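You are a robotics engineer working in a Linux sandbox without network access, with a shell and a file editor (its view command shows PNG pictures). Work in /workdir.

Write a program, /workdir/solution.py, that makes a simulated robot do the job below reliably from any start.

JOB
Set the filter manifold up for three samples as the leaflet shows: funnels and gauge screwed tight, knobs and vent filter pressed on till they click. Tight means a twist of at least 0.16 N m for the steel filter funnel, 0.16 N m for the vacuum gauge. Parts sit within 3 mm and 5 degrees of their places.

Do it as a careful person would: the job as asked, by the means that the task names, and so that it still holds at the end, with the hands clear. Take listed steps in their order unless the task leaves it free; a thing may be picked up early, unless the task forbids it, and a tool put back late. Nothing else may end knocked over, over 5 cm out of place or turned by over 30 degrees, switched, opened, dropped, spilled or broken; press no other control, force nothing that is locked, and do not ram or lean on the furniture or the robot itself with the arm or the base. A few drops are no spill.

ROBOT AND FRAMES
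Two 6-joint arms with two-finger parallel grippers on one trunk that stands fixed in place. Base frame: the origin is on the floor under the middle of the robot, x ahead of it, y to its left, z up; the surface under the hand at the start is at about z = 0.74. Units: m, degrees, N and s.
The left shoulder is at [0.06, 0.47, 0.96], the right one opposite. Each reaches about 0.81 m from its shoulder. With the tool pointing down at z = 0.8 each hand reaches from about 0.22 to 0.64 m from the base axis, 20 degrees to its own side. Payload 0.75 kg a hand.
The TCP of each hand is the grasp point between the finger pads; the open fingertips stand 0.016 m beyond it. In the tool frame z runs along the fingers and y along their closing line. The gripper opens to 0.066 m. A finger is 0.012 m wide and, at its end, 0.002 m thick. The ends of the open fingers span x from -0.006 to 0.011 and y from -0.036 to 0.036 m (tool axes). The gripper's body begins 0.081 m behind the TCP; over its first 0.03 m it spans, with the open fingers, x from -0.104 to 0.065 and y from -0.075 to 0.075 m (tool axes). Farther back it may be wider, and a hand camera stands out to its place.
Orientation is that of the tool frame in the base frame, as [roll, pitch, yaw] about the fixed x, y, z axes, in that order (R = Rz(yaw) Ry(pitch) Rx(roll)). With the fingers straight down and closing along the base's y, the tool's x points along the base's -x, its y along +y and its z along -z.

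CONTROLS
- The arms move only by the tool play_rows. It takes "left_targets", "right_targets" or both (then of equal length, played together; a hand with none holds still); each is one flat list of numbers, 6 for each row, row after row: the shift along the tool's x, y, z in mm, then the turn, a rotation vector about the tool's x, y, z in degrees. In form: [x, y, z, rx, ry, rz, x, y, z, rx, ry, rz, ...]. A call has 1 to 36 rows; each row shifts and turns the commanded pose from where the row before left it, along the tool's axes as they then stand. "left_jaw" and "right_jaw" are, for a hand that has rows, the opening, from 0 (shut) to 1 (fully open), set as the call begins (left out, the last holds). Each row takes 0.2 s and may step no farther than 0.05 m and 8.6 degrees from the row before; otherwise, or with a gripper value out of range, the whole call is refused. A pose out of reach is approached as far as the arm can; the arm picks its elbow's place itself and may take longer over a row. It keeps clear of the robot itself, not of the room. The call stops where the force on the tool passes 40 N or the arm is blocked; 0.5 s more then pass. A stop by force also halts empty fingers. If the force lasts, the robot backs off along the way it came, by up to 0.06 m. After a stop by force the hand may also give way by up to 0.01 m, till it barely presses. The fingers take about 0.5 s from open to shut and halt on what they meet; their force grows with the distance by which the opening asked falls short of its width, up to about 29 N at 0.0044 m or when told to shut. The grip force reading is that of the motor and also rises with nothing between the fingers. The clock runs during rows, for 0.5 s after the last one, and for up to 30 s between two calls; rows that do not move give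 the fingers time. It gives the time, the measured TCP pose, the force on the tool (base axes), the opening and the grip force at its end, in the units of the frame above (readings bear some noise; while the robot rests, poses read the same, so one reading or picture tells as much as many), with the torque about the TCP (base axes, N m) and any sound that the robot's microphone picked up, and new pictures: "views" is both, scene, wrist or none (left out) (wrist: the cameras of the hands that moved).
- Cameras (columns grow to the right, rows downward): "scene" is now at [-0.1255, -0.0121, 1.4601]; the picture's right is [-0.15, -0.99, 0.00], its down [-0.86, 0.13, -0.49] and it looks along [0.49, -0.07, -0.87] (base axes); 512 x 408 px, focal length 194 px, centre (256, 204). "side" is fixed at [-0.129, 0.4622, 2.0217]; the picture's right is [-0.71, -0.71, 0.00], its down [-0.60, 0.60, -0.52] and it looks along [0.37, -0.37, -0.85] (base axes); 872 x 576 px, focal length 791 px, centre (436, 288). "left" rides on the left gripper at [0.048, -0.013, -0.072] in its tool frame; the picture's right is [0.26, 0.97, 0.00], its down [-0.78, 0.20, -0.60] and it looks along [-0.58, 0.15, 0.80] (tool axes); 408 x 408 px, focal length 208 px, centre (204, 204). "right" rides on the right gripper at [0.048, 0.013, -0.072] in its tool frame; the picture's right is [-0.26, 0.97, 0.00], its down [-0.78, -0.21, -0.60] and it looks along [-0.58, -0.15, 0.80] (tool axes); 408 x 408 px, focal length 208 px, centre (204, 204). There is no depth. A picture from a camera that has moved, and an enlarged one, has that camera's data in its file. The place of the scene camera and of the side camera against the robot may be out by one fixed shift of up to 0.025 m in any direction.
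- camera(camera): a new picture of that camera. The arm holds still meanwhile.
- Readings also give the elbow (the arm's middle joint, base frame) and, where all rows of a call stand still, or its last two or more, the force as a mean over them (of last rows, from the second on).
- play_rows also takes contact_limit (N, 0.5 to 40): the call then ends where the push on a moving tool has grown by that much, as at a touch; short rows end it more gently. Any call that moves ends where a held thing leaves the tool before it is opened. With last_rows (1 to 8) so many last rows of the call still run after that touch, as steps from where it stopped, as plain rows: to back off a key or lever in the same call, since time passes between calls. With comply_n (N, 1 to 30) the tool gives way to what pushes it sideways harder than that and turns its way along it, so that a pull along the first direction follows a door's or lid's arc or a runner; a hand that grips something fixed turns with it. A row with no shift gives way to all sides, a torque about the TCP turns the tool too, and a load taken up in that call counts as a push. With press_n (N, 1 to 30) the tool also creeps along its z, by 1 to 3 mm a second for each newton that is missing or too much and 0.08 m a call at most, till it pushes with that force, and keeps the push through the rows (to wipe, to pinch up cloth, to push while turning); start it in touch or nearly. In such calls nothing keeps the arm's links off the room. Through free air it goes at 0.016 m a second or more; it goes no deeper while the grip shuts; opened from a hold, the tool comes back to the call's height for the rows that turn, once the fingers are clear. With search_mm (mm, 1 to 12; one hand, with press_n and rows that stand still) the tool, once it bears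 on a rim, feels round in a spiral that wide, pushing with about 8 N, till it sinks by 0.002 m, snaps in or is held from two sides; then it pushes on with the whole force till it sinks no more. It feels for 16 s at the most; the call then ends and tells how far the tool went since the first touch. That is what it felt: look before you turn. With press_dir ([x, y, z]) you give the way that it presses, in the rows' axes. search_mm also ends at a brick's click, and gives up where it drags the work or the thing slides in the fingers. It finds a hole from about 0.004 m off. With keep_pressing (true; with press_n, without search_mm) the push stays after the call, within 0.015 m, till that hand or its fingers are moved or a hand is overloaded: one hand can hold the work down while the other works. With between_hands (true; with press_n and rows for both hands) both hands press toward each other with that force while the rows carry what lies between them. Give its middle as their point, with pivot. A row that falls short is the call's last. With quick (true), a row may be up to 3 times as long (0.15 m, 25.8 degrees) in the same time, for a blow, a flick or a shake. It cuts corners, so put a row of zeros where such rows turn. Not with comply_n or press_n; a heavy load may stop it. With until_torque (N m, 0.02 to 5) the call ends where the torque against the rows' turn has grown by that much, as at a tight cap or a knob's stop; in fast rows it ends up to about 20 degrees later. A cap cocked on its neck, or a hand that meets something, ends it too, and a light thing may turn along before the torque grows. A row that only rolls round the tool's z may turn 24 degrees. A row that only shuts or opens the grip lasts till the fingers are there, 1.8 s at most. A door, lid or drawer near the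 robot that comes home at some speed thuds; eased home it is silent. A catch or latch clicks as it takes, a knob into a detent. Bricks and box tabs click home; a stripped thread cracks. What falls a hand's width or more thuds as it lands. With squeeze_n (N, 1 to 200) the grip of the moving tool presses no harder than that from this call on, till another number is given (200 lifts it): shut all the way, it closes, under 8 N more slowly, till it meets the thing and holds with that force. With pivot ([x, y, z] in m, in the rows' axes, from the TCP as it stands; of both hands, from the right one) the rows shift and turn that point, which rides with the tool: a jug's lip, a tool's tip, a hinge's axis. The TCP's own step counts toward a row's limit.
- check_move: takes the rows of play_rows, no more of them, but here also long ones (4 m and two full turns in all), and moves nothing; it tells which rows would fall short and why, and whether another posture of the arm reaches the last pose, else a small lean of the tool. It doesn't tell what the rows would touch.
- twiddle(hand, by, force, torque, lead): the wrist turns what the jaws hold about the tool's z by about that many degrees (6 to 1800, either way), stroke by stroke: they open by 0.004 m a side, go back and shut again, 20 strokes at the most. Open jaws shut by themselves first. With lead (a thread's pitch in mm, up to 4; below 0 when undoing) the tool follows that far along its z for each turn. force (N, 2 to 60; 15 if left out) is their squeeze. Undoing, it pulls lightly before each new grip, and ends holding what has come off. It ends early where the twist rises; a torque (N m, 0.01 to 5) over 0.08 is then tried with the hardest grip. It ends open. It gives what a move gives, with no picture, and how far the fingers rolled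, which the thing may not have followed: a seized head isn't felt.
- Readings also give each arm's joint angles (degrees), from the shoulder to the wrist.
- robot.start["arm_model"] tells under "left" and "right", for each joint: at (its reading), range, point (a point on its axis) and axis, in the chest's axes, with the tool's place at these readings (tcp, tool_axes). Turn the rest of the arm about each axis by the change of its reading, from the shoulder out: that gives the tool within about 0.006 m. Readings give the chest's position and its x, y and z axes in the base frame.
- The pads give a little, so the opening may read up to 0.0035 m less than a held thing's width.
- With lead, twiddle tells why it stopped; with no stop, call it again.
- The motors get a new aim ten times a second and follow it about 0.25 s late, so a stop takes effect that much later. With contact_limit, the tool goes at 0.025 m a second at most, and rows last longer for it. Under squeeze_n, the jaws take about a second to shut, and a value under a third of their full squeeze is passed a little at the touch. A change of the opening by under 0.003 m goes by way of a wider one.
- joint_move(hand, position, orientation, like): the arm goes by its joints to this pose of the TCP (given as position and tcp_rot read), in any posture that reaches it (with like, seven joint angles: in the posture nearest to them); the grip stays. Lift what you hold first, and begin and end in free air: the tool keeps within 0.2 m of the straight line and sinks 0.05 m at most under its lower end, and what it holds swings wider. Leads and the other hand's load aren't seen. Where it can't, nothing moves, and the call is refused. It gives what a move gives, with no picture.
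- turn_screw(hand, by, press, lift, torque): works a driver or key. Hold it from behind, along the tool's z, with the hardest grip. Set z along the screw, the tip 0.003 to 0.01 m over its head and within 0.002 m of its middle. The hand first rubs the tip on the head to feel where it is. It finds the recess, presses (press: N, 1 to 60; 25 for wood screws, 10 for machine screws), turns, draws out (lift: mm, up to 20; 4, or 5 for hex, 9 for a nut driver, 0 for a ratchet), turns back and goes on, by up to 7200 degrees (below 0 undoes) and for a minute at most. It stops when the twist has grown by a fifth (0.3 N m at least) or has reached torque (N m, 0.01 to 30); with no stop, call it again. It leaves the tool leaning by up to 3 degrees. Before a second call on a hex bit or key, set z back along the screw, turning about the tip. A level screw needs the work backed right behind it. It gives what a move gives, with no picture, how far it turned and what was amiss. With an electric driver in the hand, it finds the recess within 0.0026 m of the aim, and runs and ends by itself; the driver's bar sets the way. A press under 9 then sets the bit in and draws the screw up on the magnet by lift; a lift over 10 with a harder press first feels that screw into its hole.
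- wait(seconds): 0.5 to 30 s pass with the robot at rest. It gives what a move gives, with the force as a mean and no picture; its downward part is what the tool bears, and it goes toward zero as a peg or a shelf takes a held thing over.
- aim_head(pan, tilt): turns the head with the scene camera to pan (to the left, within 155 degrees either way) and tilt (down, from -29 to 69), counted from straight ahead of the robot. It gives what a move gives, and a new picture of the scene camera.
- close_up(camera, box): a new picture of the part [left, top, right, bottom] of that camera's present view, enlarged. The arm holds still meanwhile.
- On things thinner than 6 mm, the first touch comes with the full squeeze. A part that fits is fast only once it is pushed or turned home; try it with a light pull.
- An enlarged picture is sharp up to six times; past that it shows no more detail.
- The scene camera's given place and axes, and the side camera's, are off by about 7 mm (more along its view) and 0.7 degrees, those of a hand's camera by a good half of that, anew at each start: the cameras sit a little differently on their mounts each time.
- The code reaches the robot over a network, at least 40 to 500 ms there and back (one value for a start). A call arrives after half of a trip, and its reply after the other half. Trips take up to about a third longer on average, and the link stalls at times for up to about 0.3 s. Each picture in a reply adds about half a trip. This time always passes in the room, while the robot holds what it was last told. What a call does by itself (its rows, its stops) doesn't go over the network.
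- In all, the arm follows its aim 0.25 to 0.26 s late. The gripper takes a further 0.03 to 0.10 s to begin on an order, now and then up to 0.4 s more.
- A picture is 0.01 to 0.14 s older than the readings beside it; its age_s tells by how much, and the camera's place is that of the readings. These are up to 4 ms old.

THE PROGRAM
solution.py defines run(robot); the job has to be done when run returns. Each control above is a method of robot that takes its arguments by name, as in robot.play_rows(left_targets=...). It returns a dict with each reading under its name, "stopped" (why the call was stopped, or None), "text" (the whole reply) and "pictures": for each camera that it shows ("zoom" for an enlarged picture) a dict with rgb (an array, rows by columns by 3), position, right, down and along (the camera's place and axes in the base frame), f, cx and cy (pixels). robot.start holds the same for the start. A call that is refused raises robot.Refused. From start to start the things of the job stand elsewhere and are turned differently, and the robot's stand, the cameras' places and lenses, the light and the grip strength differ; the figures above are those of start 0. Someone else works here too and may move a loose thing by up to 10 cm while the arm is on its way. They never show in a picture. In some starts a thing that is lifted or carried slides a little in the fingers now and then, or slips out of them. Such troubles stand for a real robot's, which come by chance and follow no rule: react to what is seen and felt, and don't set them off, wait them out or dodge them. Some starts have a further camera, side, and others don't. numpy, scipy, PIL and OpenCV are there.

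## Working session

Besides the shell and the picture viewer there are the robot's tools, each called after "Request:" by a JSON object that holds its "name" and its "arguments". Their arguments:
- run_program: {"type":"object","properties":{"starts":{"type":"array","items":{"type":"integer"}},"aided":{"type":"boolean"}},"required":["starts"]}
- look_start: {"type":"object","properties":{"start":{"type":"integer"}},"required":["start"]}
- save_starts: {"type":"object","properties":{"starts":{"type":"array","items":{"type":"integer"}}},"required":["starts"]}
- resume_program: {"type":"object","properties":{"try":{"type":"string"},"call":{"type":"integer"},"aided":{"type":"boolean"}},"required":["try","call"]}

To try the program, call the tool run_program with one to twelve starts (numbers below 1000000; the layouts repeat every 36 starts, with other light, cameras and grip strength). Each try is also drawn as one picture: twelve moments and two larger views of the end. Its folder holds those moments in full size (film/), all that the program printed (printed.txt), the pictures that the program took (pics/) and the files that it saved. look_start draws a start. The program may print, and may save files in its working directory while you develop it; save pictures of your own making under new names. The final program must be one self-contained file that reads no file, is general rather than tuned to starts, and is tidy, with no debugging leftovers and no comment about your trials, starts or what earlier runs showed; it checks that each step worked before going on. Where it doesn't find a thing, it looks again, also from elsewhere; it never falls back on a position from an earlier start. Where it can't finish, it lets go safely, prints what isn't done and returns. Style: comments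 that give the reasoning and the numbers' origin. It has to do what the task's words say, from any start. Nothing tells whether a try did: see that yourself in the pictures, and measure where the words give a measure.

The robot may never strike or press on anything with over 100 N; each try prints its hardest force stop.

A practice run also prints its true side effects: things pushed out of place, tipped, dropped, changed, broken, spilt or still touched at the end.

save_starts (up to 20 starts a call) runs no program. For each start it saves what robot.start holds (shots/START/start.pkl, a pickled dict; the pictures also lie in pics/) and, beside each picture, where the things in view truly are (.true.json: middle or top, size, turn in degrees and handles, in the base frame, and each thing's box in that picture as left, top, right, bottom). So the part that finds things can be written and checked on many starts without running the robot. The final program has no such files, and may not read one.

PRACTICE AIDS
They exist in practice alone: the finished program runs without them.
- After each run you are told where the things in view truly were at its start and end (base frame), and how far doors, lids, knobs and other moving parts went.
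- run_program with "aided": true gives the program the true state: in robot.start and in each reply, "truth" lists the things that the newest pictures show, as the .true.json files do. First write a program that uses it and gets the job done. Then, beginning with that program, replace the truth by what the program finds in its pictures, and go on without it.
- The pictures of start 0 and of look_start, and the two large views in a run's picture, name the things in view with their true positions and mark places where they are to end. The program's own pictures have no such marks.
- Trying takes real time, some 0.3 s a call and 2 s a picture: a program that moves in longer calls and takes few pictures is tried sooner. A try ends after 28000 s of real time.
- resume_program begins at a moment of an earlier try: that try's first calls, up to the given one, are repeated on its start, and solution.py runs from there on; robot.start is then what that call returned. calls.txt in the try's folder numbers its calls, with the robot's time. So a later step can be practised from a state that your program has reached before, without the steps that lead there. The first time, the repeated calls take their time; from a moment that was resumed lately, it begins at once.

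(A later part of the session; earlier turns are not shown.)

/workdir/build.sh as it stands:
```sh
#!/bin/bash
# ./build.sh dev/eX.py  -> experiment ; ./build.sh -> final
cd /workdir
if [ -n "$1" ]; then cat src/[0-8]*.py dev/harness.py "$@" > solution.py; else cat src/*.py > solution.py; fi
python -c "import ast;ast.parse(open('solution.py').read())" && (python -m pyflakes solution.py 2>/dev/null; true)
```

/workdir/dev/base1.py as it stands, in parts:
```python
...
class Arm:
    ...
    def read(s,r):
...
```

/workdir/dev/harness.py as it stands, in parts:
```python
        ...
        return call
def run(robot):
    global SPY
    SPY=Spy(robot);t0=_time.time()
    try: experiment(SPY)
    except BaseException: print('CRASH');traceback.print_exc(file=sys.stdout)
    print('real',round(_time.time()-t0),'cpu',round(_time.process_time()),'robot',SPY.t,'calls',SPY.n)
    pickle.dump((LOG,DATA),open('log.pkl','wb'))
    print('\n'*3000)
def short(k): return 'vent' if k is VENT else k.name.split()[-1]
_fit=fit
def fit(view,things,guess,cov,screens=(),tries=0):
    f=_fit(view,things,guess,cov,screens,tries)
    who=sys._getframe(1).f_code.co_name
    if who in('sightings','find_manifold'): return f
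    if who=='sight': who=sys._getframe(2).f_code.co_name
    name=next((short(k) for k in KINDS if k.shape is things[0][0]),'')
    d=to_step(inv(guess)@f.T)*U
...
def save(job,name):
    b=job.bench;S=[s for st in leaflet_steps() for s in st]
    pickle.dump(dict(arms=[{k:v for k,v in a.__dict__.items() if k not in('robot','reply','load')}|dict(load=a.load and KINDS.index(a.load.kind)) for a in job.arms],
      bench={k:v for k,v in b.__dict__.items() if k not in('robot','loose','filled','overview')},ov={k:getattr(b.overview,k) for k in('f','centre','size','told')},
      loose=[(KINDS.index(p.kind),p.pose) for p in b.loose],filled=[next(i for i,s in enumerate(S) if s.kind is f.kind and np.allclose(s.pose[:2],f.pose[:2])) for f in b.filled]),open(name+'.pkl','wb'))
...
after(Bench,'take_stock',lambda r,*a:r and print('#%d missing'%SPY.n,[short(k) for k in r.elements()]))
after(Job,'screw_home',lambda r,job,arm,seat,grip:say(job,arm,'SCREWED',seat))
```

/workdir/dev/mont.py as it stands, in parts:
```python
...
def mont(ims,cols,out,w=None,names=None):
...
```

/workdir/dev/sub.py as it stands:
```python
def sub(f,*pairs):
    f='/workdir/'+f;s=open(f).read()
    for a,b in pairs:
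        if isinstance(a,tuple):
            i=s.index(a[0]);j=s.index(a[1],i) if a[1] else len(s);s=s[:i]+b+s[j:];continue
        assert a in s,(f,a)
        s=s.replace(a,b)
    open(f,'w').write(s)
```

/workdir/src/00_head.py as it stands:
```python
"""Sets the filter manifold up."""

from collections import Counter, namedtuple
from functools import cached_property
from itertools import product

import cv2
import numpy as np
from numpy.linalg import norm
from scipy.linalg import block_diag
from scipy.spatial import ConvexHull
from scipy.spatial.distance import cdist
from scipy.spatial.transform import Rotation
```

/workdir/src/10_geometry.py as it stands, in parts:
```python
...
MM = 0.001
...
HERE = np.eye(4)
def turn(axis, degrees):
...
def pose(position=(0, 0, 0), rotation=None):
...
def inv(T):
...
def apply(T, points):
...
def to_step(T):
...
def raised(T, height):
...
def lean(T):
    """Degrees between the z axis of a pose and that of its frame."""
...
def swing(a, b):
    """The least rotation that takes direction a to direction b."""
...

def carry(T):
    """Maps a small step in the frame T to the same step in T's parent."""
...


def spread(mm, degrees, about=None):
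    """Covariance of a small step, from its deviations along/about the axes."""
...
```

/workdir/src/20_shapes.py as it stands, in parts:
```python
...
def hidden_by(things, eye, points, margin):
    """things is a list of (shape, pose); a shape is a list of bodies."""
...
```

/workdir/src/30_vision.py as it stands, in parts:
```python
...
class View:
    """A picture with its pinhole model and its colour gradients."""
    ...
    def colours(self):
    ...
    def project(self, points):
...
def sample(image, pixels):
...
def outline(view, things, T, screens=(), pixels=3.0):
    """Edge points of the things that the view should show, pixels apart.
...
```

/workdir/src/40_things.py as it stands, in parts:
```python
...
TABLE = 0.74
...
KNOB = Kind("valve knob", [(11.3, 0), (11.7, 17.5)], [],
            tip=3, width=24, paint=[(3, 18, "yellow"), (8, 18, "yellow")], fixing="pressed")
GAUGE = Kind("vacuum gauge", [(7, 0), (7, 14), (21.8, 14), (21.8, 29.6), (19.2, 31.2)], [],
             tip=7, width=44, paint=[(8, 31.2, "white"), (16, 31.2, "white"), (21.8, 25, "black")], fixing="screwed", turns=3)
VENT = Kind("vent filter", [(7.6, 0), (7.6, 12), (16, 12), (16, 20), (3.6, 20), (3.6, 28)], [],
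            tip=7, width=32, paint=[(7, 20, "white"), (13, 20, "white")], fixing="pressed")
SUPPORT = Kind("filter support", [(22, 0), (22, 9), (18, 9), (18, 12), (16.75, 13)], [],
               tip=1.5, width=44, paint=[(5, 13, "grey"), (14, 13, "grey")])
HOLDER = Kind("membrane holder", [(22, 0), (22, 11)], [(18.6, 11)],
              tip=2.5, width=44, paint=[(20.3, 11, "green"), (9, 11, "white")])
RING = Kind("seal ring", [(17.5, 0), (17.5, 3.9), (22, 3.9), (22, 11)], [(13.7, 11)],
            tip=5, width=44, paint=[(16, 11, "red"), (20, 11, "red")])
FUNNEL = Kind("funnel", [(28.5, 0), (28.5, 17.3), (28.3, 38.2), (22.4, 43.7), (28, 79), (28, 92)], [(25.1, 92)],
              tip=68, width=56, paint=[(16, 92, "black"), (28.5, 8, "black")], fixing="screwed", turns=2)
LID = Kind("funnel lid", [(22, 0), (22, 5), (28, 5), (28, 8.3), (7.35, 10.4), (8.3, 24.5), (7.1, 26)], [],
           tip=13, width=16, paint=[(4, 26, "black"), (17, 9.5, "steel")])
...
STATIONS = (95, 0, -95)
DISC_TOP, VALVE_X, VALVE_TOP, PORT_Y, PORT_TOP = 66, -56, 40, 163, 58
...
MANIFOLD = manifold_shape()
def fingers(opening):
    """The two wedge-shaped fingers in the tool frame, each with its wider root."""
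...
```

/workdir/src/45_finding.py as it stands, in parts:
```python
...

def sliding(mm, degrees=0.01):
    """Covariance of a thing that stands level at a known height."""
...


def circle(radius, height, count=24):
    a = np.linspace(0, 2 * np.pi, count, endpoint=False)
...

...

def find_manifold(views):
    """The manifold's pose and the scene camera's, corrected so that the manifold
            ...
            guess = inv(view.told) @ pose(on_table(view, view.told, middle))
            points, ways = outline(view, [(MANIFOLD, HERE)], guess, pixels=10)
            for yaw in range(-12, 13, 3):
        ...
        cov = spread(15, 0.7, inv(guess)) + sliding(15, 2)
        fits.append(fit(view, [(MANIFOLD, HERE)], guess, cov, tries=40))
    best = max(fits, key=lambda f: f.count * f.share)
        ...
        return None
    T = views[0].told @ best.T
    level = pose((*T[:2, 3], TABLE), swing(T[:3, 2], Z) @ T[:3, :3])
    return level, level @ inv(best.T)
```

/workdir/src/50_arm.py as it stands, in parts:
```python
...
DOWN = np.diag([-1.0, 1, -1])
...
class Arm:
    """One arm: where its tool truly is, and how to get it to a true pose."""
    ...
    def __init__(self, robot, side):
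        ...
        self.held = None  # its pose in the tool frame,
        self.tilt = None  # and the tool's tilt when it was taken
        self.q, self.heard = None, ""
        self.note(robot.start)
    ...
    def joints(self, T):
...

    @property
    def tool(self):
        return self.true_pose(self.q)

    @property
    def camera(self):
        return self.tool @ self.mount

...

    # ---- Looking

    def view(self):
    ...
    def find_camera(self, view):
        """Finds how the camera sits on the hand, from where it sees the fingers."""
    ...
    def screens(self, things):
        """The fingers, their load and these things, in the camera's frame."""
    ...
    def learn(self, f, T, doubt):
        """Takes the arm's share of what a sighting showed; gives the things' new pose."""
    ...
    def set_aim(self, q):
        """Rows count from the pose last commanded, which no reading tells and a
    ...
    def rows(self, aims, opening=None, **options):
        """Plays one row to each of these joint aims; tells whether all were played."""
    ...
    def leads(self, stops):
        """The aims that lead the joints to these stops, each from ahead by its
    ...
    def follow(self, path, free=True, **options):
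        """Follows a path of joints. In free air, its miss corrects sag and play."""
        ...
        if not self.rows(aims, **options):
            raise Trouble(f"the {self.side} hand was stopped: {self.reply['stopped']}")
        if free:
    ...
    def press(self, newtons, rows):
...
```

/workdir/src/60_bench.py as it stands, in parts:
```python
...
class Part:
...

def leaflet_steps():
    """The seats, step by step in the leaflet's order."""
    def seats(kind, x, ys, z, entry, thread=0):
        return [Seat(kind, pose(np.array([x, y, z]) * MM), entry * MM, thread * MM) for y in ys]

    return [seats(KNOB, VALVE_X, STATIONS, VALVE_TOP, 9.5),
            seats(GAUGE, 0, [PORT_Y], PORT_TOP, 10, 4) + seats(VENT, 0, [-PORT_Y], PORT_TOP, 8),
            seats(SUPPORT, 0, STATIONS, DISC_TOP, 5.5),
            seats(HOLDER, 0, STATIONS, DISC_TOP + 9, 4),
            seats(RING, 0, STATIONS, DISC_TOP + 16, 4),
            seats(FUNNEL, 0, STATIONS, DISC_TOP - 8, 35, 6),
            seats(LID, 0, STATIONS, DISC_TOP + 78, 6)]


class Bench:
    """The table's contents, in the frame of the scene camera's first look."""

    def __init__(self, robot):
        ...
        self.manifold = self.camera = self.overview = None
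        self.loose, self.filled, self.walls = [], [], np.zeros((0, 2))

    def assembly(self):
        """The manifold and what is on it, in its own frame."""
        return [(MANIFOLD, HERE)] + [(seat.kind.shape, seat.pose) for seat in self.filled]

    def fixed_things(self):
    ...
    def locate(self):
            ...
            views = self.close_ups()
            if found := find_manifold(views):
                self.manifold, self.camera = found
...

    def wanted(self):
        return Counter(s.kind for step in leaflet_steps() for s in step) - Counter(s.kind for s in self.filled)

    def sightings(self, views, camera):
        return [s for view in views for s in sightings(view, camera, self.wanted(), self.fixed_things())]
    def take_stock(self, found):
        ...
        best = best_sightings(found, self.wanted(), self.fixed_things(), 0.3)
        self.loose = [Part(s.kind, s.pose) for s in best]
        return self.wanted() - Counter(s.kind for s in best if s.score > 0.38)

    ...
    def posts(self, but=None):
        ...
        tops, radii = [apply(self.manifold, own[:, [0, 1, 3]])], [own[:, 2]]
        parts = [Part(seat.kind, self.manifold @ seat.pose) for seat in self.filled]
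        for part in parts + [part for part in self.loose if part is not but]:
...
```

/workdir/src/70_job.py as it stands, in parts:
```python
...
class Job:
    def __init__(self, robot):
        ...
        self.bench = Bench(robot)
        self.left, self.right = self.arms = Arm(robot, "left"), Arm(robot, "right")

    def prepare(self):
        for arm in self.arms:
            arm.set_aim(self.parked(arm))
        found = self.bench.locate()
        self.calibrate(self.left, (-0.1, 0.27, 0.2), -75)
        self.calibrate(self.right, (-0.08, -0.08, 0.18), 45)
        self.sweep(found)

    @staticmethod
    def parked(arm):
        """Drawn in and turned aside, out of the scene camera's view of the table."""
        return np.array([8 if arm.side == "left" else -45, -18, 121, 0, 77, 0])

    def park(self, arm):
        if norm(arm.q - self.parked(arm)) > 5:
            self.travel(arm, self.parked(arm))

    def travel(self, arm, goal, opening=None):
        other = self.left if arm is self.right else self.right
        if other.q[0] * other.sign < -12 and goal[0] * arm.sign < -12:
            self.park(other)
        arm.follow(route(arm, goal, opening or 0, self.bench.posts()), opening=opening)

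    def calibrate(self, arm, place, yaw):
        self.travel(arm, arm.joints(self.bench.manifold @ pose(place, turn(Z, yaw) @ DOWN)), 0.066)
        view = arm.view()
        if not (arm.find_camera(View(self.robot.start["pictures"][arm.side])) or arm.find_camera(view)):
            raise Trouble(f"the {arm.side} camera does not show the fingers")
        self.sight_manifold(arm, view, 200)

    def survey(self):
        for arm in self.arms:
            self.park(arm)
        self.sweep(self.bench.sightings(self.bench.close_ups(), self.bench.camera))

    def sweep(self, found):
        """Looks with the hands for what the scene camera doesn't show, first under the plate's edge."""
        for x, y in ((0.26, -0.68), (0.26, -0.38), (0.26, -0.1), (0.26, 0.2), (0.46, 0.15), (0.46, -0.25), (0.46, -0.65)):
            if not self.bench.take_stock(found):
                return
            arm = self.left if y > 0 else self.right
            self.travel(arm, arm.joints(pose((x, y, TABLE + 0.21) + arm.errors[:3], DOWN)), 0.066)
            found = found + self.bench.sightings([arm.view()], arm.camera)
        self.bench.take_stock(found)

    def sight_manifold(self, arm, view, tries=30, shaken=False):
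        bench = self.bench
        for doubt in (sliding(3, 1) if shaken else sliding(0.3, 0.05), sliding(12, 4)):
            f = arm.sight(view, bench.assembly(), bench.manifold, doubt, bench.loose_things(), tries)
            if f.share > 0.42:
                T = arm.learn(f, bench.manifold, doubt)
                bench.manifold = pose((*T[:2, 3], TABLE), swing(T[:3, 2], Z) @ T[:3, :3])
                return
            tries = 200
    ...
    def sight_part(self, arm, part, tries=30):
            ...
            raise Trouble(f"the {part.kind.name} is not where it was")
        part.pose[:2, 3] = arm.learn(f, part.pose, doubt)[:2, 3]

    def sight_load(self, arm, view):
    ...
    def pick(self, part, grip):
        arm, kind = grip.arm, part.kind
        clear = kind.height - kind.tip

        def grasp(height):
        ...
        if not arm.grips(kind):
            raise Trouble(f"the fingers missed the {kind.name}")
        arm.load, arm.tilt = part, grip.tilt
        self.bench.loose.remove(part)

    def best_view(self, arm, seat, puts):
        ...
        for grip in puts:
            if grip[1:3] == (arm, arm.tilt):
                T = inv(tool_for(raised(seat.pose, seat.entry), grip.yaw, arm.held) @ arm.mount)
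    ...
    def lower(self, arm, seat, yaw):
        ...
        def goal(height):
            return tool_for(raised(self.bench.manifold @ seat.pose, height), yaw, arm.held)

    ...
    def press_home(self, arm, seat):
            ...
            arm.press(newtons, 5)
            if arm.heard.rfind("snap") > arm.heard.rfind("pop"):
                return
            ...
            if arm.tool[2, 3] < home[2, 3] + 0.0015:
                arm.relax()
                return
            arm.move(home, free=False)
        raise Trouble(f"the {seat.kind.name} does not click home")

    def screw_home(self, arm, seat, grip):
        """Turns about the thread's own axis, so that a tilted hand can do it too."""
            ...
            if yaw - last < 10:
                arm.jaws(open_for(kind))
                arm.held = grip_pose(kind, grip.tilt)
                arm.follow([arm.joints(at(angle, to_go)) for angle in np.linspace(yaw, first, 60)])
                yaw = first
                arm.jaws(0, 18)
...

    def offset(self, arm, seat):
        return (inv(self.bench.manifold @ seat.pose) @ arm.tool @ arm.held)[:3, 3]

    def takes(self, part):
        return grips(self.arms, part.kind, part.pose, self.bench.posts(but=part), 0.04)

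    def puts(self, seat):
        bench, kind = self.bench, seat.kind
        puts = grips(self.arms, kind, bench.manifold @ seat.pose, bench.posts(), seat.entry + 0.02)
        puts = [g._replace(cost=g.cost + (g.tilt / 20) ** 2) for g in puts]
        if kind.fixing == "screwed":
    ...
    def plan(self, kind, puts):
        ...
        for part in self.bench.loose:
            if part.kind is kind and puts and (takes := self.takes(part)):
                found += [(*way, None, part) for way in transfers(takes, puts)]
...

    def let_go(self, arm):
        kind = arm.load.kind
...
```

```bash
cd /workdir && cp -r src /tmp/src_015 && python - <<'E'
exec(open('dev/sub.py').read())
sub('src/50_arm.py',
("""        self.tilt = None  # and the tool's tilt when it was taken
""","""        self.grip = None  # and the grip by which it was taken
"""),
("{self.reply['stopped']}","{self.reply['stopped'] or 'out of reach'}"),
("""    # ---- Looking
""",'''    @property
    def click(self):
        """The last sound of a snap fit: "snap" as it takes, "pop" as it comes loose."""
        return max((word for word in ("snap", "pop") if word in self.heard), key=self.heard.rfind, default=None)

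    # ---- Looking
'''))
sub('src/10_geometry.py',
("def carry(T):",'''def levelled(T, height):
    return pose((*T[:2, 3], height), swing(T[:3, 2], Z) @ T[:3, :3])


def carry(T):'''))
sub('src/45_finding.py',
(('def sliding(','def circle('),'''def sliding(mm, degrees=0.01, T=HERE):
    """Covariance of a thing at T that can only shift and turn on a level surface."""
    return spread(np.array([mm, mm, 0.3]), np.array([0.1, 0.1, degrees]), pose(rotation=T[:3, :3].T))


'''),
("def find_manifold(views):","def find_manifold(views, assembly):"),
("outline(view, [(MANIFOLD, HERE)], guess, pixels=10)","outline(view, assembly, guess, pixels=10)"),
("fit(view, [(MANIFOLD, HERE)], guess, cov, tries=40)","fit(view, assembly, guess, cov, tries=40)"),
("""    T = views[0].told @ best.T
    level = pose((*T[:2, 3], TABLE), swing(T[:3, 2], Z) @ T[:3, :3])
""","""    level = levelled(views[0].told @ best.T, TABLE)
"""))
sub('src/60_bench.py',
(('def leaflet_steps','class Bench'),'''def seats(kind, x, ys, z, entry, thread=0):
    return [Seat(kind, pose(np.array([x, y, z]) * MM), entry * MM, thread * MM) for y in ys]


# In the order of the leaflet's steps.
SEATS = (seats(KNOB, VALVE_X, STATIONS, VALVE_TOP, 9.5)
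         + seats(GAUGE, 0, [PORT_Y], PORT_TOP, 10, 4) + seats(VENT, 0, [-PORT_Y], PORT_TOP, 8)
         + seats(SUPPORT, 0, STATIONS, DISC_TOP, 5.5)
         + seats(HOLDER, 0, STATIONS, DISC_TOP + 9, 4)
         + seats(RING, 0, STATIONS, DISC_TOP + 16, 4)
         + seats(FUNNEL, 0, STATIONS, DISC_TOP - 8, 35, 6)
         + seats(LID, 0, STATIONS, DISC_TOP + 78, 6))


'''),
("        self.loose, self.filled, self.walls = [], [], np.zeros((0, 2))\n",
"""        self.loose, self.filled, self.walls = [], [], np.zeros((0, 2))
        self.unchecked = None  # the loose part that is on the next seat already

    def place(self, seat):
        return self.manifold @ seat.pose
"""),
("find_manifold(views):","find_manifold(views, self.assembly()):"),
(('    def wanted','    def sightings'),'''    def follow_manifold(self, views):
        """Finds the manifold anew if these close-ups no longer show it where it stood."""
        fits = [fit(view, self.assembly(), inv(self.camera) @ self.manifold, sliding(3, 1), tries=6) for view in views]
        if max(fits, key=lambda f: f.count).share < 0.5 and (found := find_manifold(views, self.assembly())):
            self.manifold = levelled(self.camera @ inv(found[1]) @ found[0], TABLE)

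    def wanted(self):
        """How many parts of each kind should be on the table."""
        return Counter(seat.kind for seat in SEATS[len(self.filled) + bool(self.unchecked):])

'''),
("        self.loose = [Part(s.kind, s.pose) for s in best]\n","        self.loose = [Part(s.kind, s.pose) for s in best] + ([self.unchecked] if self.unchecked else [])\n"),
("Part(seat.kind, self.manifold @ seat.pose)","Part(seat.kind, self.place(seat))"))
sub('src/70_job.py',
(('        self.left, self.right = self.arms','    @staticmethod'),'''        self.left, self.right = self.arms = Arm(robot, "left"), Arm(robot, "right")
        self.tried, self.failed = [], []  # the grips of this attempt at a seat, and of earlier ones

    def assemble(self):
        self.prepare()
        for seat in SEATS:
            self.failed = []
            for attempt in range(7):
                self.tried = []
                try:
                    if attempt:
                        self.survey(seat)
                    self.install(seat)
                    break
                except (Trouble, self.robot.Refused) as trouble:
                    print(f"Setback: {trouble}.")
                    self.failed += self.tried
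                    self.clear_hands()
            else:
                raise Trouble(f"the {seat.kind.name} could not be fitted")

    def prepare(self):
        for arm in self.arms:
            arm.set_aim(self.parked(arm))
        found = self.bench.locate()
        self.calibrate(self.left, (-0.1, 0.27, 0.2), -75)
        self.calibrate(self.right, (-0.08, -0.08, 0.18), 45)
        self.sweep(found)

    def clear_hands(self):
        """Puts down what the hands still hold, and parks them."""
        for arm, _ in product(self.arms, range(2)):
            try:
                if arm.load:
                    self.put_aside(arm)
                self.park(arm)
            except (Trouble, self.robot.Refused) as trouble:
                print(f"Setback: {trouble}.")

'''),
(('    def calibrate','    def sweep'),'''    def calibrate(self, arm, place, yaw):
        first = View(self.robot.start["pictures"][arm.side])
        for shift, more in ((0, 0), (0.04, 25), (-0.02, -25)):
            lookout = pose(place + (X - Z) * shift, turn(Z, yaw + more) @ DOWN)
            self.travel(arm, arm.joints(self.bench.manifold @ lookout), 0.066)
            view = arm.view()
            with suppress(Trouble):
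                if arm.find_camera(first) or arm.find_camera(view):
                    return self.sight_manifold(arm, view, 200)
        raise Trouble(f"the {arm.side} camera does not show the fingers and the manifold")

    def survey(self, seat):
        bench = self.bench
        views = bench.close_ups()
        bench.follow_manifold(views)
        bench.unchecked = None
        found = bench.sightings(views, bench.camera)
        if seat.kind in bench.take_stock(found):
            _, arm, tilt, yaw = cheapest(self.puts(seat))
            above = raised(bench.place(seat), seat.entry + seat.kind.height - seat.kind.tip + 0.02)
            self.travel(arm, arm.joints(tool_for(above, yaw, grip_pose(seat.kind, tilt))), open_for(seat.kind))
            self.sight_seat(arm, seat)
        self.sweep(found)

'''),
("""                T = arm.learn(f, bench.manifold, doubt)
                bench.manifold = pose((*T[:2, 3], TABLE), swing(T[:3, 2], Z) @ T[:3, :3])
""","""                bench.manifold = levelled(arm.learn(f, bench.manifold, doubt), TABLE)
"""),
("        part.pose[:2, 3] = arm.learn(f, part.pose, doubt)[:2, 3]\n","        part.pose = arm.learn(f, part.pose, doubt)\n"),
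("""        arm, kind = grip.arm, part.kind
""","""        arm, kind = grip.arm, part.kind
        self.tried.append(grip)
"""),
("""            raise Trouble(f"the fingers missed the {kind.name}")
        arm.load, arm.tilt = part, grip.tilt
""","""            arm.jaws(open_for(kind))
            raise Trouble(f"the fingers missed the {kind.name}")
        arm.load, arm.grip = part, grip
"""),
("grip[1:3] == (arm, arm.tilt)","grip[1:3] == arm.grip[1:3]"),
("raised(self.bench.manifold @ seat.pose, height)","raised(self.bench.place(seat), height)"),
("""if arm.heard.rfind("snap") > arm.heard.rfind("pop"):""","""if arm.click == "snap":"""),
("""                arm.relax()
                return
""","""                arm.relax()
                arm.heard = ""
                return
"""),
(('    def screw_home','    def offset'),'''    def screw_home(self, arm, seat, grip, begun):
        """Turns about the thread's own axis, so that a tilted hand can do it too."""
        kind, axis = seat.kind, self.bench.place(seat)
        last, first = stroke(grips([arm], kind, axis, self.bench.posts(), seat.thread + 0.005, [grip.tilt]), grip)
        yaw, whole = grip.yaw, 360 * kind.turns
        to_go = whole * np.clip(self.offset(arm, seat)[2] / seat.thread, 0, 1) if begun else whole

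        def at(angle, to_go, lower=0):
            return tool_for(raised(axis, seat.thread * max(to_go, 0) / whole - lower), angle, arm.held)

        def turn_by(degrees, **options):
            steps = np.linspace(0, degrees, 2 + int(degrees / 7.1))[1:]
            aims, _ = arm.leads([arm.joints(at(yaw - step, to_go - step, 2 * MM)) for step in steps])
            arm.rows(aims[1:], **options)
            return -np.degrees(to_step(inv(at(yaw, 0) @ arm.held) @ arm.tool @ arm.held)[5])

        arm.jaws(0, 18)
        firm = 0
        for _ in range(300):
            if yaw - last < 7:
                arm.jaws(open_for(kind))
                arm.held = grip_pose(kind, grip.tilt)
                arm.follow([arm.joints(at(angle, to_go)) for angle in np.linspace(yaw, first, 60)])
                yaw = first
                arm.jaws(0, 18)
            if to_go < -720 or not arm.grips(kind):
                break
            if begun or firm or to_go < 40 or arm.reply["stopped"]:
                turned = turn_by(7)
            else:
                turned = turn_by(min(yaw - last, to_go - 28, 160), until_torque=0.25)
            yaw, to_go = yaw - turned, to_go - turned
            walked = norm(self.offset(arm, seat)[:2]) > 4 * MM
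            firm = firm + 1 if arm.twist > 0.25 or firm and (walked or to_go < 40) else 0
            if firm >= 2 and (walked or arm.twist > 0.45) or firm >= 5 and arm.twist > 0.25:
                arm.relax()
                return
        raise Trouble(f"the {kind.name} does not get tight")

    def sight_seat(self, arm, seat):
        """Looks whether a part is on this seat, and how; it becomes the unchecked one."""
        bench, kind, view = self.bench, seat.kind, arm.view()
        part = Part(kind, bench.place(seat))
        bench.loose.append(part)
        self.sight_manifold(arm, view, shaken=kind.fixing == "screwed")

        def look(height, cov, tries):
            guess = inv(arm.camera) @ raised(bench.place(seat), height)
            return fit(view, [(kind.shape, HERE)], guess, cov, arm.screens([]), tries)

        f, perched = look(0, spread(1.5, 2), 6), look(4 * MM, spread(3, 5), 60)
        if perched.share > f.share + 0.1:
            f = perched
        if f.share > 0.4 and (paint_share(view, kind, f.T, arm.screens([])) or 0) > -0.2:
            part.pose, bench.unchecked = arm.camera @ f.T, part
        else:
            bench.loose.remove(part)

    def inspect(self, arm, seat):
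        bench, kind = self.bench, seat.kind
        self.sight_seat(arm, seat)
        if not bench.unchecked:
            raise Trouble(f"the {kind.name} is not seen on its seat")
        off, middle = inv(bench.place(seat)) @ bench.unchecked.pose, Z * kind.height / 2
        if norm(apply(off, middle) - middle) > 3 * MM or lean(off) > 5:
            raise Trouble(f"the {kind.name} does not sit right")
        if kind.fixing == "pressed" and arm.click == "pop":
            raise Trouble(f"the {kind.name} has popped loose")
        bench.loose.remove(bench.unchecked)
        bench.filled.append(seat)
        bench.unchecked = None

    def install(self, seat):
        kind, begun = seat.kind, False
        if self.bench.unchecked:
            grip = cheapest(self.puts(seat))
            self.pick(self.bench.unchecked, grip)
            self.bench.unchecked = None
            begun = kind.fixing != "laid" and self.offset(grip.arm, seat)[2] < seat.thread + 0.003
        else:
            grip = self.fetch(seat)
            self.tried.append(grip)
        arm = grip.arm
        arm.heard = ""
        if not begun:
            self.lower(arm, seat, grip.yaw)
        try:
            if kind.fixing == "pressed":
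                self.press_home(arm, seat)
            if kind.fixing == "screwed":
                self.screw_home(arm, seat, grip, begun)
        finally:
            self.let_go(arm)
        self.inspect(arm, seat)

'''),
("inv(self.bench.manifold @ seat.pose) @ arm.tool","inv(self.bench.place(seat)) @ arm.tool"),
("puts = grips(self.arms, kind, bench.manifold @ seat.pose, bench.posts(), seat.entry + 0.02)\n",
 """puts = grips(self.arms, kind, bench.place(seat), bench.posts(but=bench.unchecked), seat.entry + 0.02)
        if not puts:
            raise Trouble(f"no hand can reach the seat of the {kind.name}")
"""),
("        puts = [g._replace(cost=g.cost + (g.tilt / 20) ** 2) for g in puts]","        puts = [g._replace(cost=g.cost + (g.tilt / 20) ** 2) for g in self.varied(puts)]"),
("""        return grips(self.arms, part.kind, part.pose, self.bench.posts(but=part), 0.04)
""","""        return self.varied(grips(self.arms, part.kind, part.pose, self.bench.posts(but=part), 0.04))

    def varied(self, options):
        \"\"\"Makes grips like those that failed dearer, so that the next attempt has another view.\"\"\"
        def likeness(grip):
            return sum(old.arm is grip.arm and abs((old.yaw - grip.yaw + 180) % 360 - 180) < 40 for old in self.failed)

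        return [grip._replace(cost=grip.cost + 0.7 * likeness(grip)) for grip in options]
"""),
("if part.kind is kind and puts and (takes","if part.kind is kind and (takes"),
("    def let_go(self, arm):",'''    def put_aside(self, arm):
        """Lets a load down on a free spot by touch, since it may have slid by any amount."""
        try:
            arm.relax()
            if arm.opening > arm.load.kind.width / 2 and (way := self.relay(arm.load, [arm.grip], [arm.grip])):
                _, _, put, spot = way
                self.travel(arm, arm.joints(tool_for(raised(spot, 0.022), put.yaw, arm.held)))
                arm.press(3, 10)
        finally:
            self.let_go(arm)

    def let_go(self, arm):'''),
)
open('src/90_run.py','w').write('''

def run(robot):
    job = Job(robot)
    try:
        job.assemble()
    except Exception as trouble:  # whatever it is, the hands must still let go safely
        print(f"Giving up: {trouble}.")
    job.clear_hands()
    missing = Counter(seat.kind.name for seat in SEATS[len(job.bench.filled):])
    if missing:
        print("Not fitted:", ", ".join(f"{count} x {name}" for name, count in missing.items()))
    else:
        print("The manifold is set up for three samples.")
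''')
sub('src/00_head.py',("from functools","from contextlib import suppress\nfrom functools"))
sub('dev/harness.py',
("def run(robot):","_run=run\ndef run(robot):"),
("S=[s for st in leaflet_steps() for s in st]","S=SEATS"),
("lambda r,job,arm,seat,grip:say","lambda r,job,arm,seat,grip,begun:say"),
("    name=next(","    if who=='look' and sys._getframe(2).f_code.co_name=='sight_seat': who='inspect' if tries<10 else 'perched'\n    name=next("),
("if k not in('robot','reply','load')","if k not in('robot','reply','load','grip')"),
("('robot','loose','filled','overview')","('robot','loose','filled','overview','unchecked')"),
)
open('dev/harness.py','a').write('''
def before(cls,name,fn):
    old=getattr(cls,name)
    def new(*a,**k):
        fn(*a,**k);return old(*a,**k)
    setattr(cls,name,new)
def _clear(job):
    e=sys.exc_info()[1]
    if e: print('#%d t=%.0f CLEAR'%(SPY.n,SPY.t),[(a.side[0],(a.tool[:3,3]*1e3).round().tolist(),round(a.opening*1e3,1)) for a in job.arms if a.load])
before(Job,'clear_hands',_clear)
def _tilted(*a):
    SPY.camera(camera='scene')
    for t in SPY.truth or []:
        if t['tilt']>4: print('   TILTED',t['name'],t['centre'],t['tilt'])
before(Job,'survey',_tilted)
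before(Job,'install',lambda job,seat:save(job,'s%04d'%SPY.n))
_asm=Job.assemble
def _assemble(job):
    try: _asm(job)
    except Trouble: raise
    except Exception: print('CRASH');traceback.print_exc(file=sys.stdout);raise
Job.assemble=_assemble
_paint=paint_share
def paint_share(view,kind,T,screens):
    r=_paint(view,kind,T,screens)
    if sys._getframe(1).f_code.co_name=='sight_seat': print('   fit paint',short(kind),r);DATA.append(('paint',SPY.n,short(kind),r))
    return r
''')
E
sed -i 's|cat src/\[0-8\]\*.py dev/harness.py|cat src/*.py dev/harness.py|' build.sh; printf 'def experiment(robot):\n    _run(robot);_tilted()\n' > dev/e8.py; grep -ln leaflet_steps dev/*.py
```

```text
dev/e3.py
dev/e7.py
dev/t18.py
```

```bash
cd /workdir/dev && cat >> lib.py <<'E'
def pic(d,n,cam):
    f='%s/pics/%03d_%s'%(d,n,cam);j=json.load(open(f+'.json'));j['rgb']=cv2.imread(f+'.png')[:,:,::-1].copy();return j
E
cat ../runs/015_start0/pics/033_right.json 2>/dev/null | head -c 600; ls ../runs/015_start0/pics | sed -n 20,50p | tr '\n' ' '; ls ../runs/015_start0/pics | wc -l
```

```text
008_zoom.png 009_zoom.json 009_zoom.png 012_left.json 012_left.png 017_right.json 017_right.png 020_right.json 020_right.png 022_right.json 022_right.png 029_right.json 029_right.png 031_right.json 031_right.png 040_right.json 040_right.png 044_right.json 044_right.png 045_left.json 045_left.png 046_right.json 046_right.png 049_scene.json 049_scene.png 050_zoom.json 050_zoom.png 051_zoom.json 051_zoom.png 052_zoom.json 052_zoom.png 312
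```

```bash
cd /workdir/dev && python - <<'E'
s=open('lib.py').read()
s=s[:s.index('def pic(')]+'''def pics(d,LOG):
    fs=[f for f in sorted(glob.glob(d+'/pics/*.png'),key=lambda f:int(os.path.basename(f).split('_')[0])) if not os.path.basename(f).startswith('000')]
    ns=[i+1 for i,(n,kw,r) in enumerate(LOG) if n in('camera','close_up','aim_head')]
    if len(fs)!=len(ns): print('pics',len(fs),len(ns))
    return dict(zip(ns,fs))
def pic(f):
    j=json.load(open(f[:-4]+'.json'));j['rgb']=cv2.imread(f)[:,:,::-1].copy();return j
'''
open('lib.py','w').write(s)
E
cat ../runs/015_start0/pics/031_right.json | tr -d '\n ' | head -c 500; echo; cat > t25.py <<'E'
from lib import *
R={}
for d in sorted(glob.glob('/workdir/runs/015_*'))[int(sys.argv[1])::2]:
    LOG,DATA=pickle.load(open(d+'/log.pkl','rb'));P=pics(d,LOG)
    S=pickle.load(open(sorted(glob.glob(d+'/s0*.pkl'))[-1],'rb'));mounts={a['side']:a['mount'] for a in S['arms']}
    ins=[x for x in DATA if x[0]=='fit' and x[2]=='inspect']
    for i,x in enumerate(ins):
        n=x[1];T=[y for y in DATA if y[1]==n and y[2]=='sight_manifold'][-1][6][0]
        side=LOG[n-1][1]['camera'];view=View(pic(P[n]));own=SEATS[i]
        scr=[(fingers(open_for(own.kind)),inv(mounts[side]))]
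        tests=[(own,'yes')]+[(s,'no') for s in SEATS[i+3:i+4] if i>=5]+[(s,'side') for s in SEATS[i+1:i+2] if s.kind is own.kind]
        for s,tag in tests:
            def look(h,cov,tries): return fit(view,[(s.kind.shape,HERE)],T@raised(s.pose,h),cov,scr,tries)
            f,g=look(0,spread(1.5,2),6),look(4*MM,spread(3,5),60)
            p=[paint_share(view,s.kind,k.T,scr) for k in(f,g)]
            R.setdefault((s.kind.name,tag),[]).append([f.share,g.share,g.share-f.share]+[np.nan if k is None else k for k in p])
pickle.dump(R,open('/tmp/seat%s.pkl'%sys.argv[1],'wb'))
E
python t25.py 0 & python t25.py 1; wait; python - <<'E'
import pickle,numpy as np
np.set_printoptions(precision=2,suppress=True)
A,B=[pickle.load(open('/tmp/seat%d.pkl'%i,'rb')) for i in(0,1)]
for k in sorted(A):
    v=np.array(A[k]+B[k]);print(k,len(v),'min',np.nanmin(v,0),'max',np.nanmax(v,0),'nan',np.isnan(v).sum(0)[3])
E
```

```text
{"position":[0.4159,-0.107,0.886],"right":[-0.1858,-0.9809,-0.0578],"down":[-0.833,0.126,0.5387],"along":[-0.5211,0.1482,-0.8405],"f":208.4,"cx":204.0,"cy":204.0,"age_s":0.038}
('filter support', 'side') 20 min [ 0.    0.   -0.04  0.09  0.07] max [0.39 0.42 0.16 0.88 1.  ] nan 9
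('filter support', 'yes') 30 min [ 0.49  0.5  -0.03  1.    1.  ] max [0.8  0.8  0.04 1.   1.  ] nan 0
('funnel', 'no') 30 min [ 0.12  0.14 -0.05  0.    0.  ] max [0.24 0.23 0.09 0.3  0.33] nan 0
('funnel', 'side') 20 min [ 0.08  0.12 -0.01  0.    0.  ] max [0.25 0.25 0.07 0.16 0.25] nan 0
('funnel', 'yes') 30 min [ 0.54  0.52 -0.05  0.2   0.2 ] max [0.81 0.79 0.05 0.87 0.88] nan 0
('funnel lid', 'no') 30 min [ 0.36  0.36 -0.03  0.    0.  ] max [0.57 0.56 0.06 0.22 0.25] nan 0
('funnel lid', 'side') 20 min [ 0.39  0.38 -0.08  0.    0.  ] max [0.56 0.57 0.02 0.04 0.04] nan 1
('funnel lid', 'yes') 30 min [ 0.65  0.67 -0.02  0.    0.  ] max [0.82 0.82 0.03 1.   1.  ] nan 0
('membrane holder', 'no') 30 min [ 0.29  0.41 -0.02  0.    0.  ] max [0.61 0.81 0.34 0.   0.  ] nan 0
('membrane holder', 'side') 20 min [ 0.    0.   -0.17  0.    0.  ] max [0.78 0.77 0.13 0.   0.  ] nan 4
('membrane holder', 'yes') 30 min [ 0.62  0.62 -0.04  0.75  0.75] max [0.85 0.85 0.08 1.   1.  ] nan 0
('seal ring', 'no') 30 min [ 0.36  0.47 -0.05  0.    0.  ] max [0.67 0.73 0.24 0.   0.  ] nan 0
('seal ring', 'side') 20 min [ 0.45  0.43 -0.15  0.    0.  ] max [0.64 0.79 0.15 0.   0.  ] nan 4
('seal ring', 'yes') 30 min [ 0.76  0.73 -0.09  1.    1.  ] max [0.94 0.95 0.02 1.   1.  ] nan 0
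('vacuum gauge', 'yes') 10 min [ 0.74  0.76 -0.01  0.5   0.5 ] max [0.91 0.91 0.01 0.96 0.97] nan 0
('valve knob', 'side') 20 min [ 0.26  0.3  -0.04  0.    0.  ] max [0.93 0.89 0.37 0.   0.  ] nan 5
('valve knob', 'yes') 30 min [ 0.76  0.79 -0.04  1.    1.  ] max [0.99 0.99 0.08 1.   1.  ] nan 0
('vent filter', 'yes') 10 min [ 0.71  0.68 -0.03  0.84  0.85] max [0.91 0.89 0.01 1.   1.  ] nan 0
```

```bash
cd /workdir/dev && cat > t26.py <<'E'
from lib import *
ims=[]
for d in sorted(glob.glob('/workdir/runs/015_*')):
    LOG,DATA=pickle.load(open(d+'/log.pkl','rb'));P=pics(d,LOG)
    S=pickle.load(open(sorted(glob.glob(d+'/s0*.pkl'))[-1],'rb'));mounts={a['side']:a['mount'] for a in S['arms']}
    for x in DATA:
        if x[0]=='fit' and x[2]=='inspect' and x[3]=='lid':
            n=x[1];T=x[6][0];view=View(pic(P[n]));scr=[(fingers(open_for(LID)),inv(mounts['right']))]
            o=[]
            for r,h,c in LID.paint:
                p=circle(r*MM,h*MM);p=apply(T,p[~hidden_by([(LID.shape,HERE)],inv(T)[:3,3],p,-.3*MM)]);at=view.project(p)[~hidden_by(scr,np.zeros(3),p,MM)]
                o+=[len(at),round(float(sample(view.colours[c],at[None]).mean()),2),np.median(sample(view.rgb,at[None])[0],0).astype(int).tolist()] if len(at) else [0]
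            if paint_share(view,LID,T,scr)<.5: print(d[-7:],n,o);ims.append(P[n])
print(len(ims))
mont('/tmp/a.png',4,300,ims[:8])
E
python t26.py
```

```text
start44 550 [24, 0.0, [135, 116, 102], 21, 0.83, [255, 254, 254]]
1[ WARN:0@1.492] global loadsave.cpp:275 findDecoder imread_('t'): can't open/read file: check file path/integrity
[ WARN:0@1.492] global loadsave.cpp:275 findDecoder imread_('m'): can't open/read file: check file path/integrity
[ WARN:0@1.492] global loadsave.cpp:275 findDecoder imread_('p'): can't open/read file: check file path/integrity
[ WARN:0@1.492] global loadsave.cpp:275 findDecoder imread_('a'): can't open/read file: check file path/integrity
[ WARN:0@1.492] global loadsave.cpp:275 findDecoder imread_('p'): can't open/read file: check file path/integrity
[ WARN:0@1.492] global loadsave.cpp:275 findDecoder imread_('n'): can't open/read file: check file path/integrity
[ WARN:0@1.492] global loadsave.cpp:275 findDecoder imread_('g'): can't open/read file: check file path/integrity
Traceback (most recent call last):
  File "/workdir/dev/t26.py", line 15, in <module>
    mont('/tmp/a.png',4,300,ims[:8])
    ~~~~^^^^^^^^^^^^^^^^^^^^^^^^^^^^
  File "/workdir/dev/mont.py", line 5, in mont
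    ims=[cv2.resize(i,(w,int(round(i.shape[0]*w/i.shape[1]))),interpolation=cv2.INTER_AREA if w<i.shape[1] else cv2.INTER_CUBIC) for i in ims]
                                   ^^^^^^^
AttributeError: 'NoneType' object has no attribute 'shape'
```

View /tmp/a.png

```text
The path /tmp/a.png does not exist. Please provide a valid path.
```

```bash
cd /workdir/dev && cat mont.py | head -4; python mont.py /tmp/a.png 2 408 ../runs/015_start44/f0550.jpg $(ls ../runs/015_start1/f0*.jpg | tail -1)
```

```text
import sys,cv2,numpy as np,os
def mont(ims,cols,out,w=None,names=None):
    ims=[cv2.imread(i) if isinstance(i,str) else i.copy() for i in ims]
    w=w or ims[0].shape[1]
```

View /tmp/a.png

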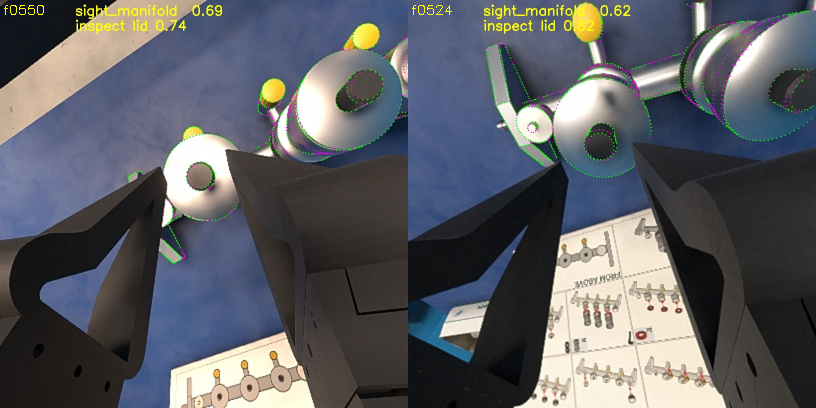

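```bash
cd /workdir && python - <<'E'
exec(open('dev/sub.py').read())
sub('src/70_job.py',
("        bench.unchecked = None\n        found = bench.sightings","        expected, bench.unchecked = bool(bench.unchecked), None\n        found = bench.sightings"),
("            self.sight_seat(arm, seat)\n        self.sweep","            self.sight_seat(arm, seat, expected)\n        self.sweep"),
("def sight_seat(self, arm, seat):","def sight_seat(self, arm, seat, expected):"),
("if f.share > 0.4 and (paint_share(view, kind, f.T, arm.screens([])) or 0) > -0.2:","if f.share > 0.35 if expected else f.share > 0.45 and (paint_share(view, kind, f.T, arm.screens([])) or 0) > 0.3:"),
("        self.sight_seat(arm, seat)\n        if not bench.unchecked","        if not bench.unchecked"),
("""            self.let_go(arm)
        self.inspect(arm, seat)""","""            self.let_go(arm)
            self.sight_seat(arm, seat, True)
        self.inspect(arm, seat)"""))
E
cat > dev/e9.py <<'E'
def experiment(robot):
    # data for the finder: parts lying tipped over or let go from a small height
    job=Job(robot);job.prepare();b=job.bench
    rng=np.random.default_rng(int(abs(robot.start['left_position'][0])*1e4))
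    for kind in (GAUGE,VENT,KNOB,FUNNEL,LID,RING,HOLDER,SUPPORT):
        try:
            opts=[(g.cost,g,p) for p in b.loose if p.kind is kind for g in [cheapest(job.takes(p))] if g]
            _,g,p=cheapest(opts);job.pick(p,g);arm=g.arm
            _,_,put,spot=job.relay(p,[g],[g])
            h=rng.uniform(.04,.13)
            T=tool_for(raised(spot,h),put.yaw,arm.held)
            job.travel(arm,lifted(arm,arm.joints(raised(T,.02-h)),T[2,3])[-1])
            q=arm.aim.copy();d=np.array([-3.*arm.sign*-1,0,0,0,0,0])
            arm.rows([q-d*.5,q-d,q-d*1.5,q-d*1.5])
            arm.rows([q-d*.5,q+d*.5,q+d*1.5,q+d*2],open_for(kind));arm.load=None
            p.pose=spot;b.loose.append(p)
            print('LET GO',short(kind),'%.0f'%(h*1e3),spot[:2,3]*1e3,arm.reply.get('heard'))
        except Trouble as e:
            print('T',e);job.clear_hands();b.take_stock(b.sightings(b.close_ups(),b.camera))
    job.clear_hands();_tilted()
    found=b.sightings(b.close_ups(),b.camera);b.take_stock(found);save(job,'send')
E
./build.sh dev/e9.py
```

```text
(no output)
```

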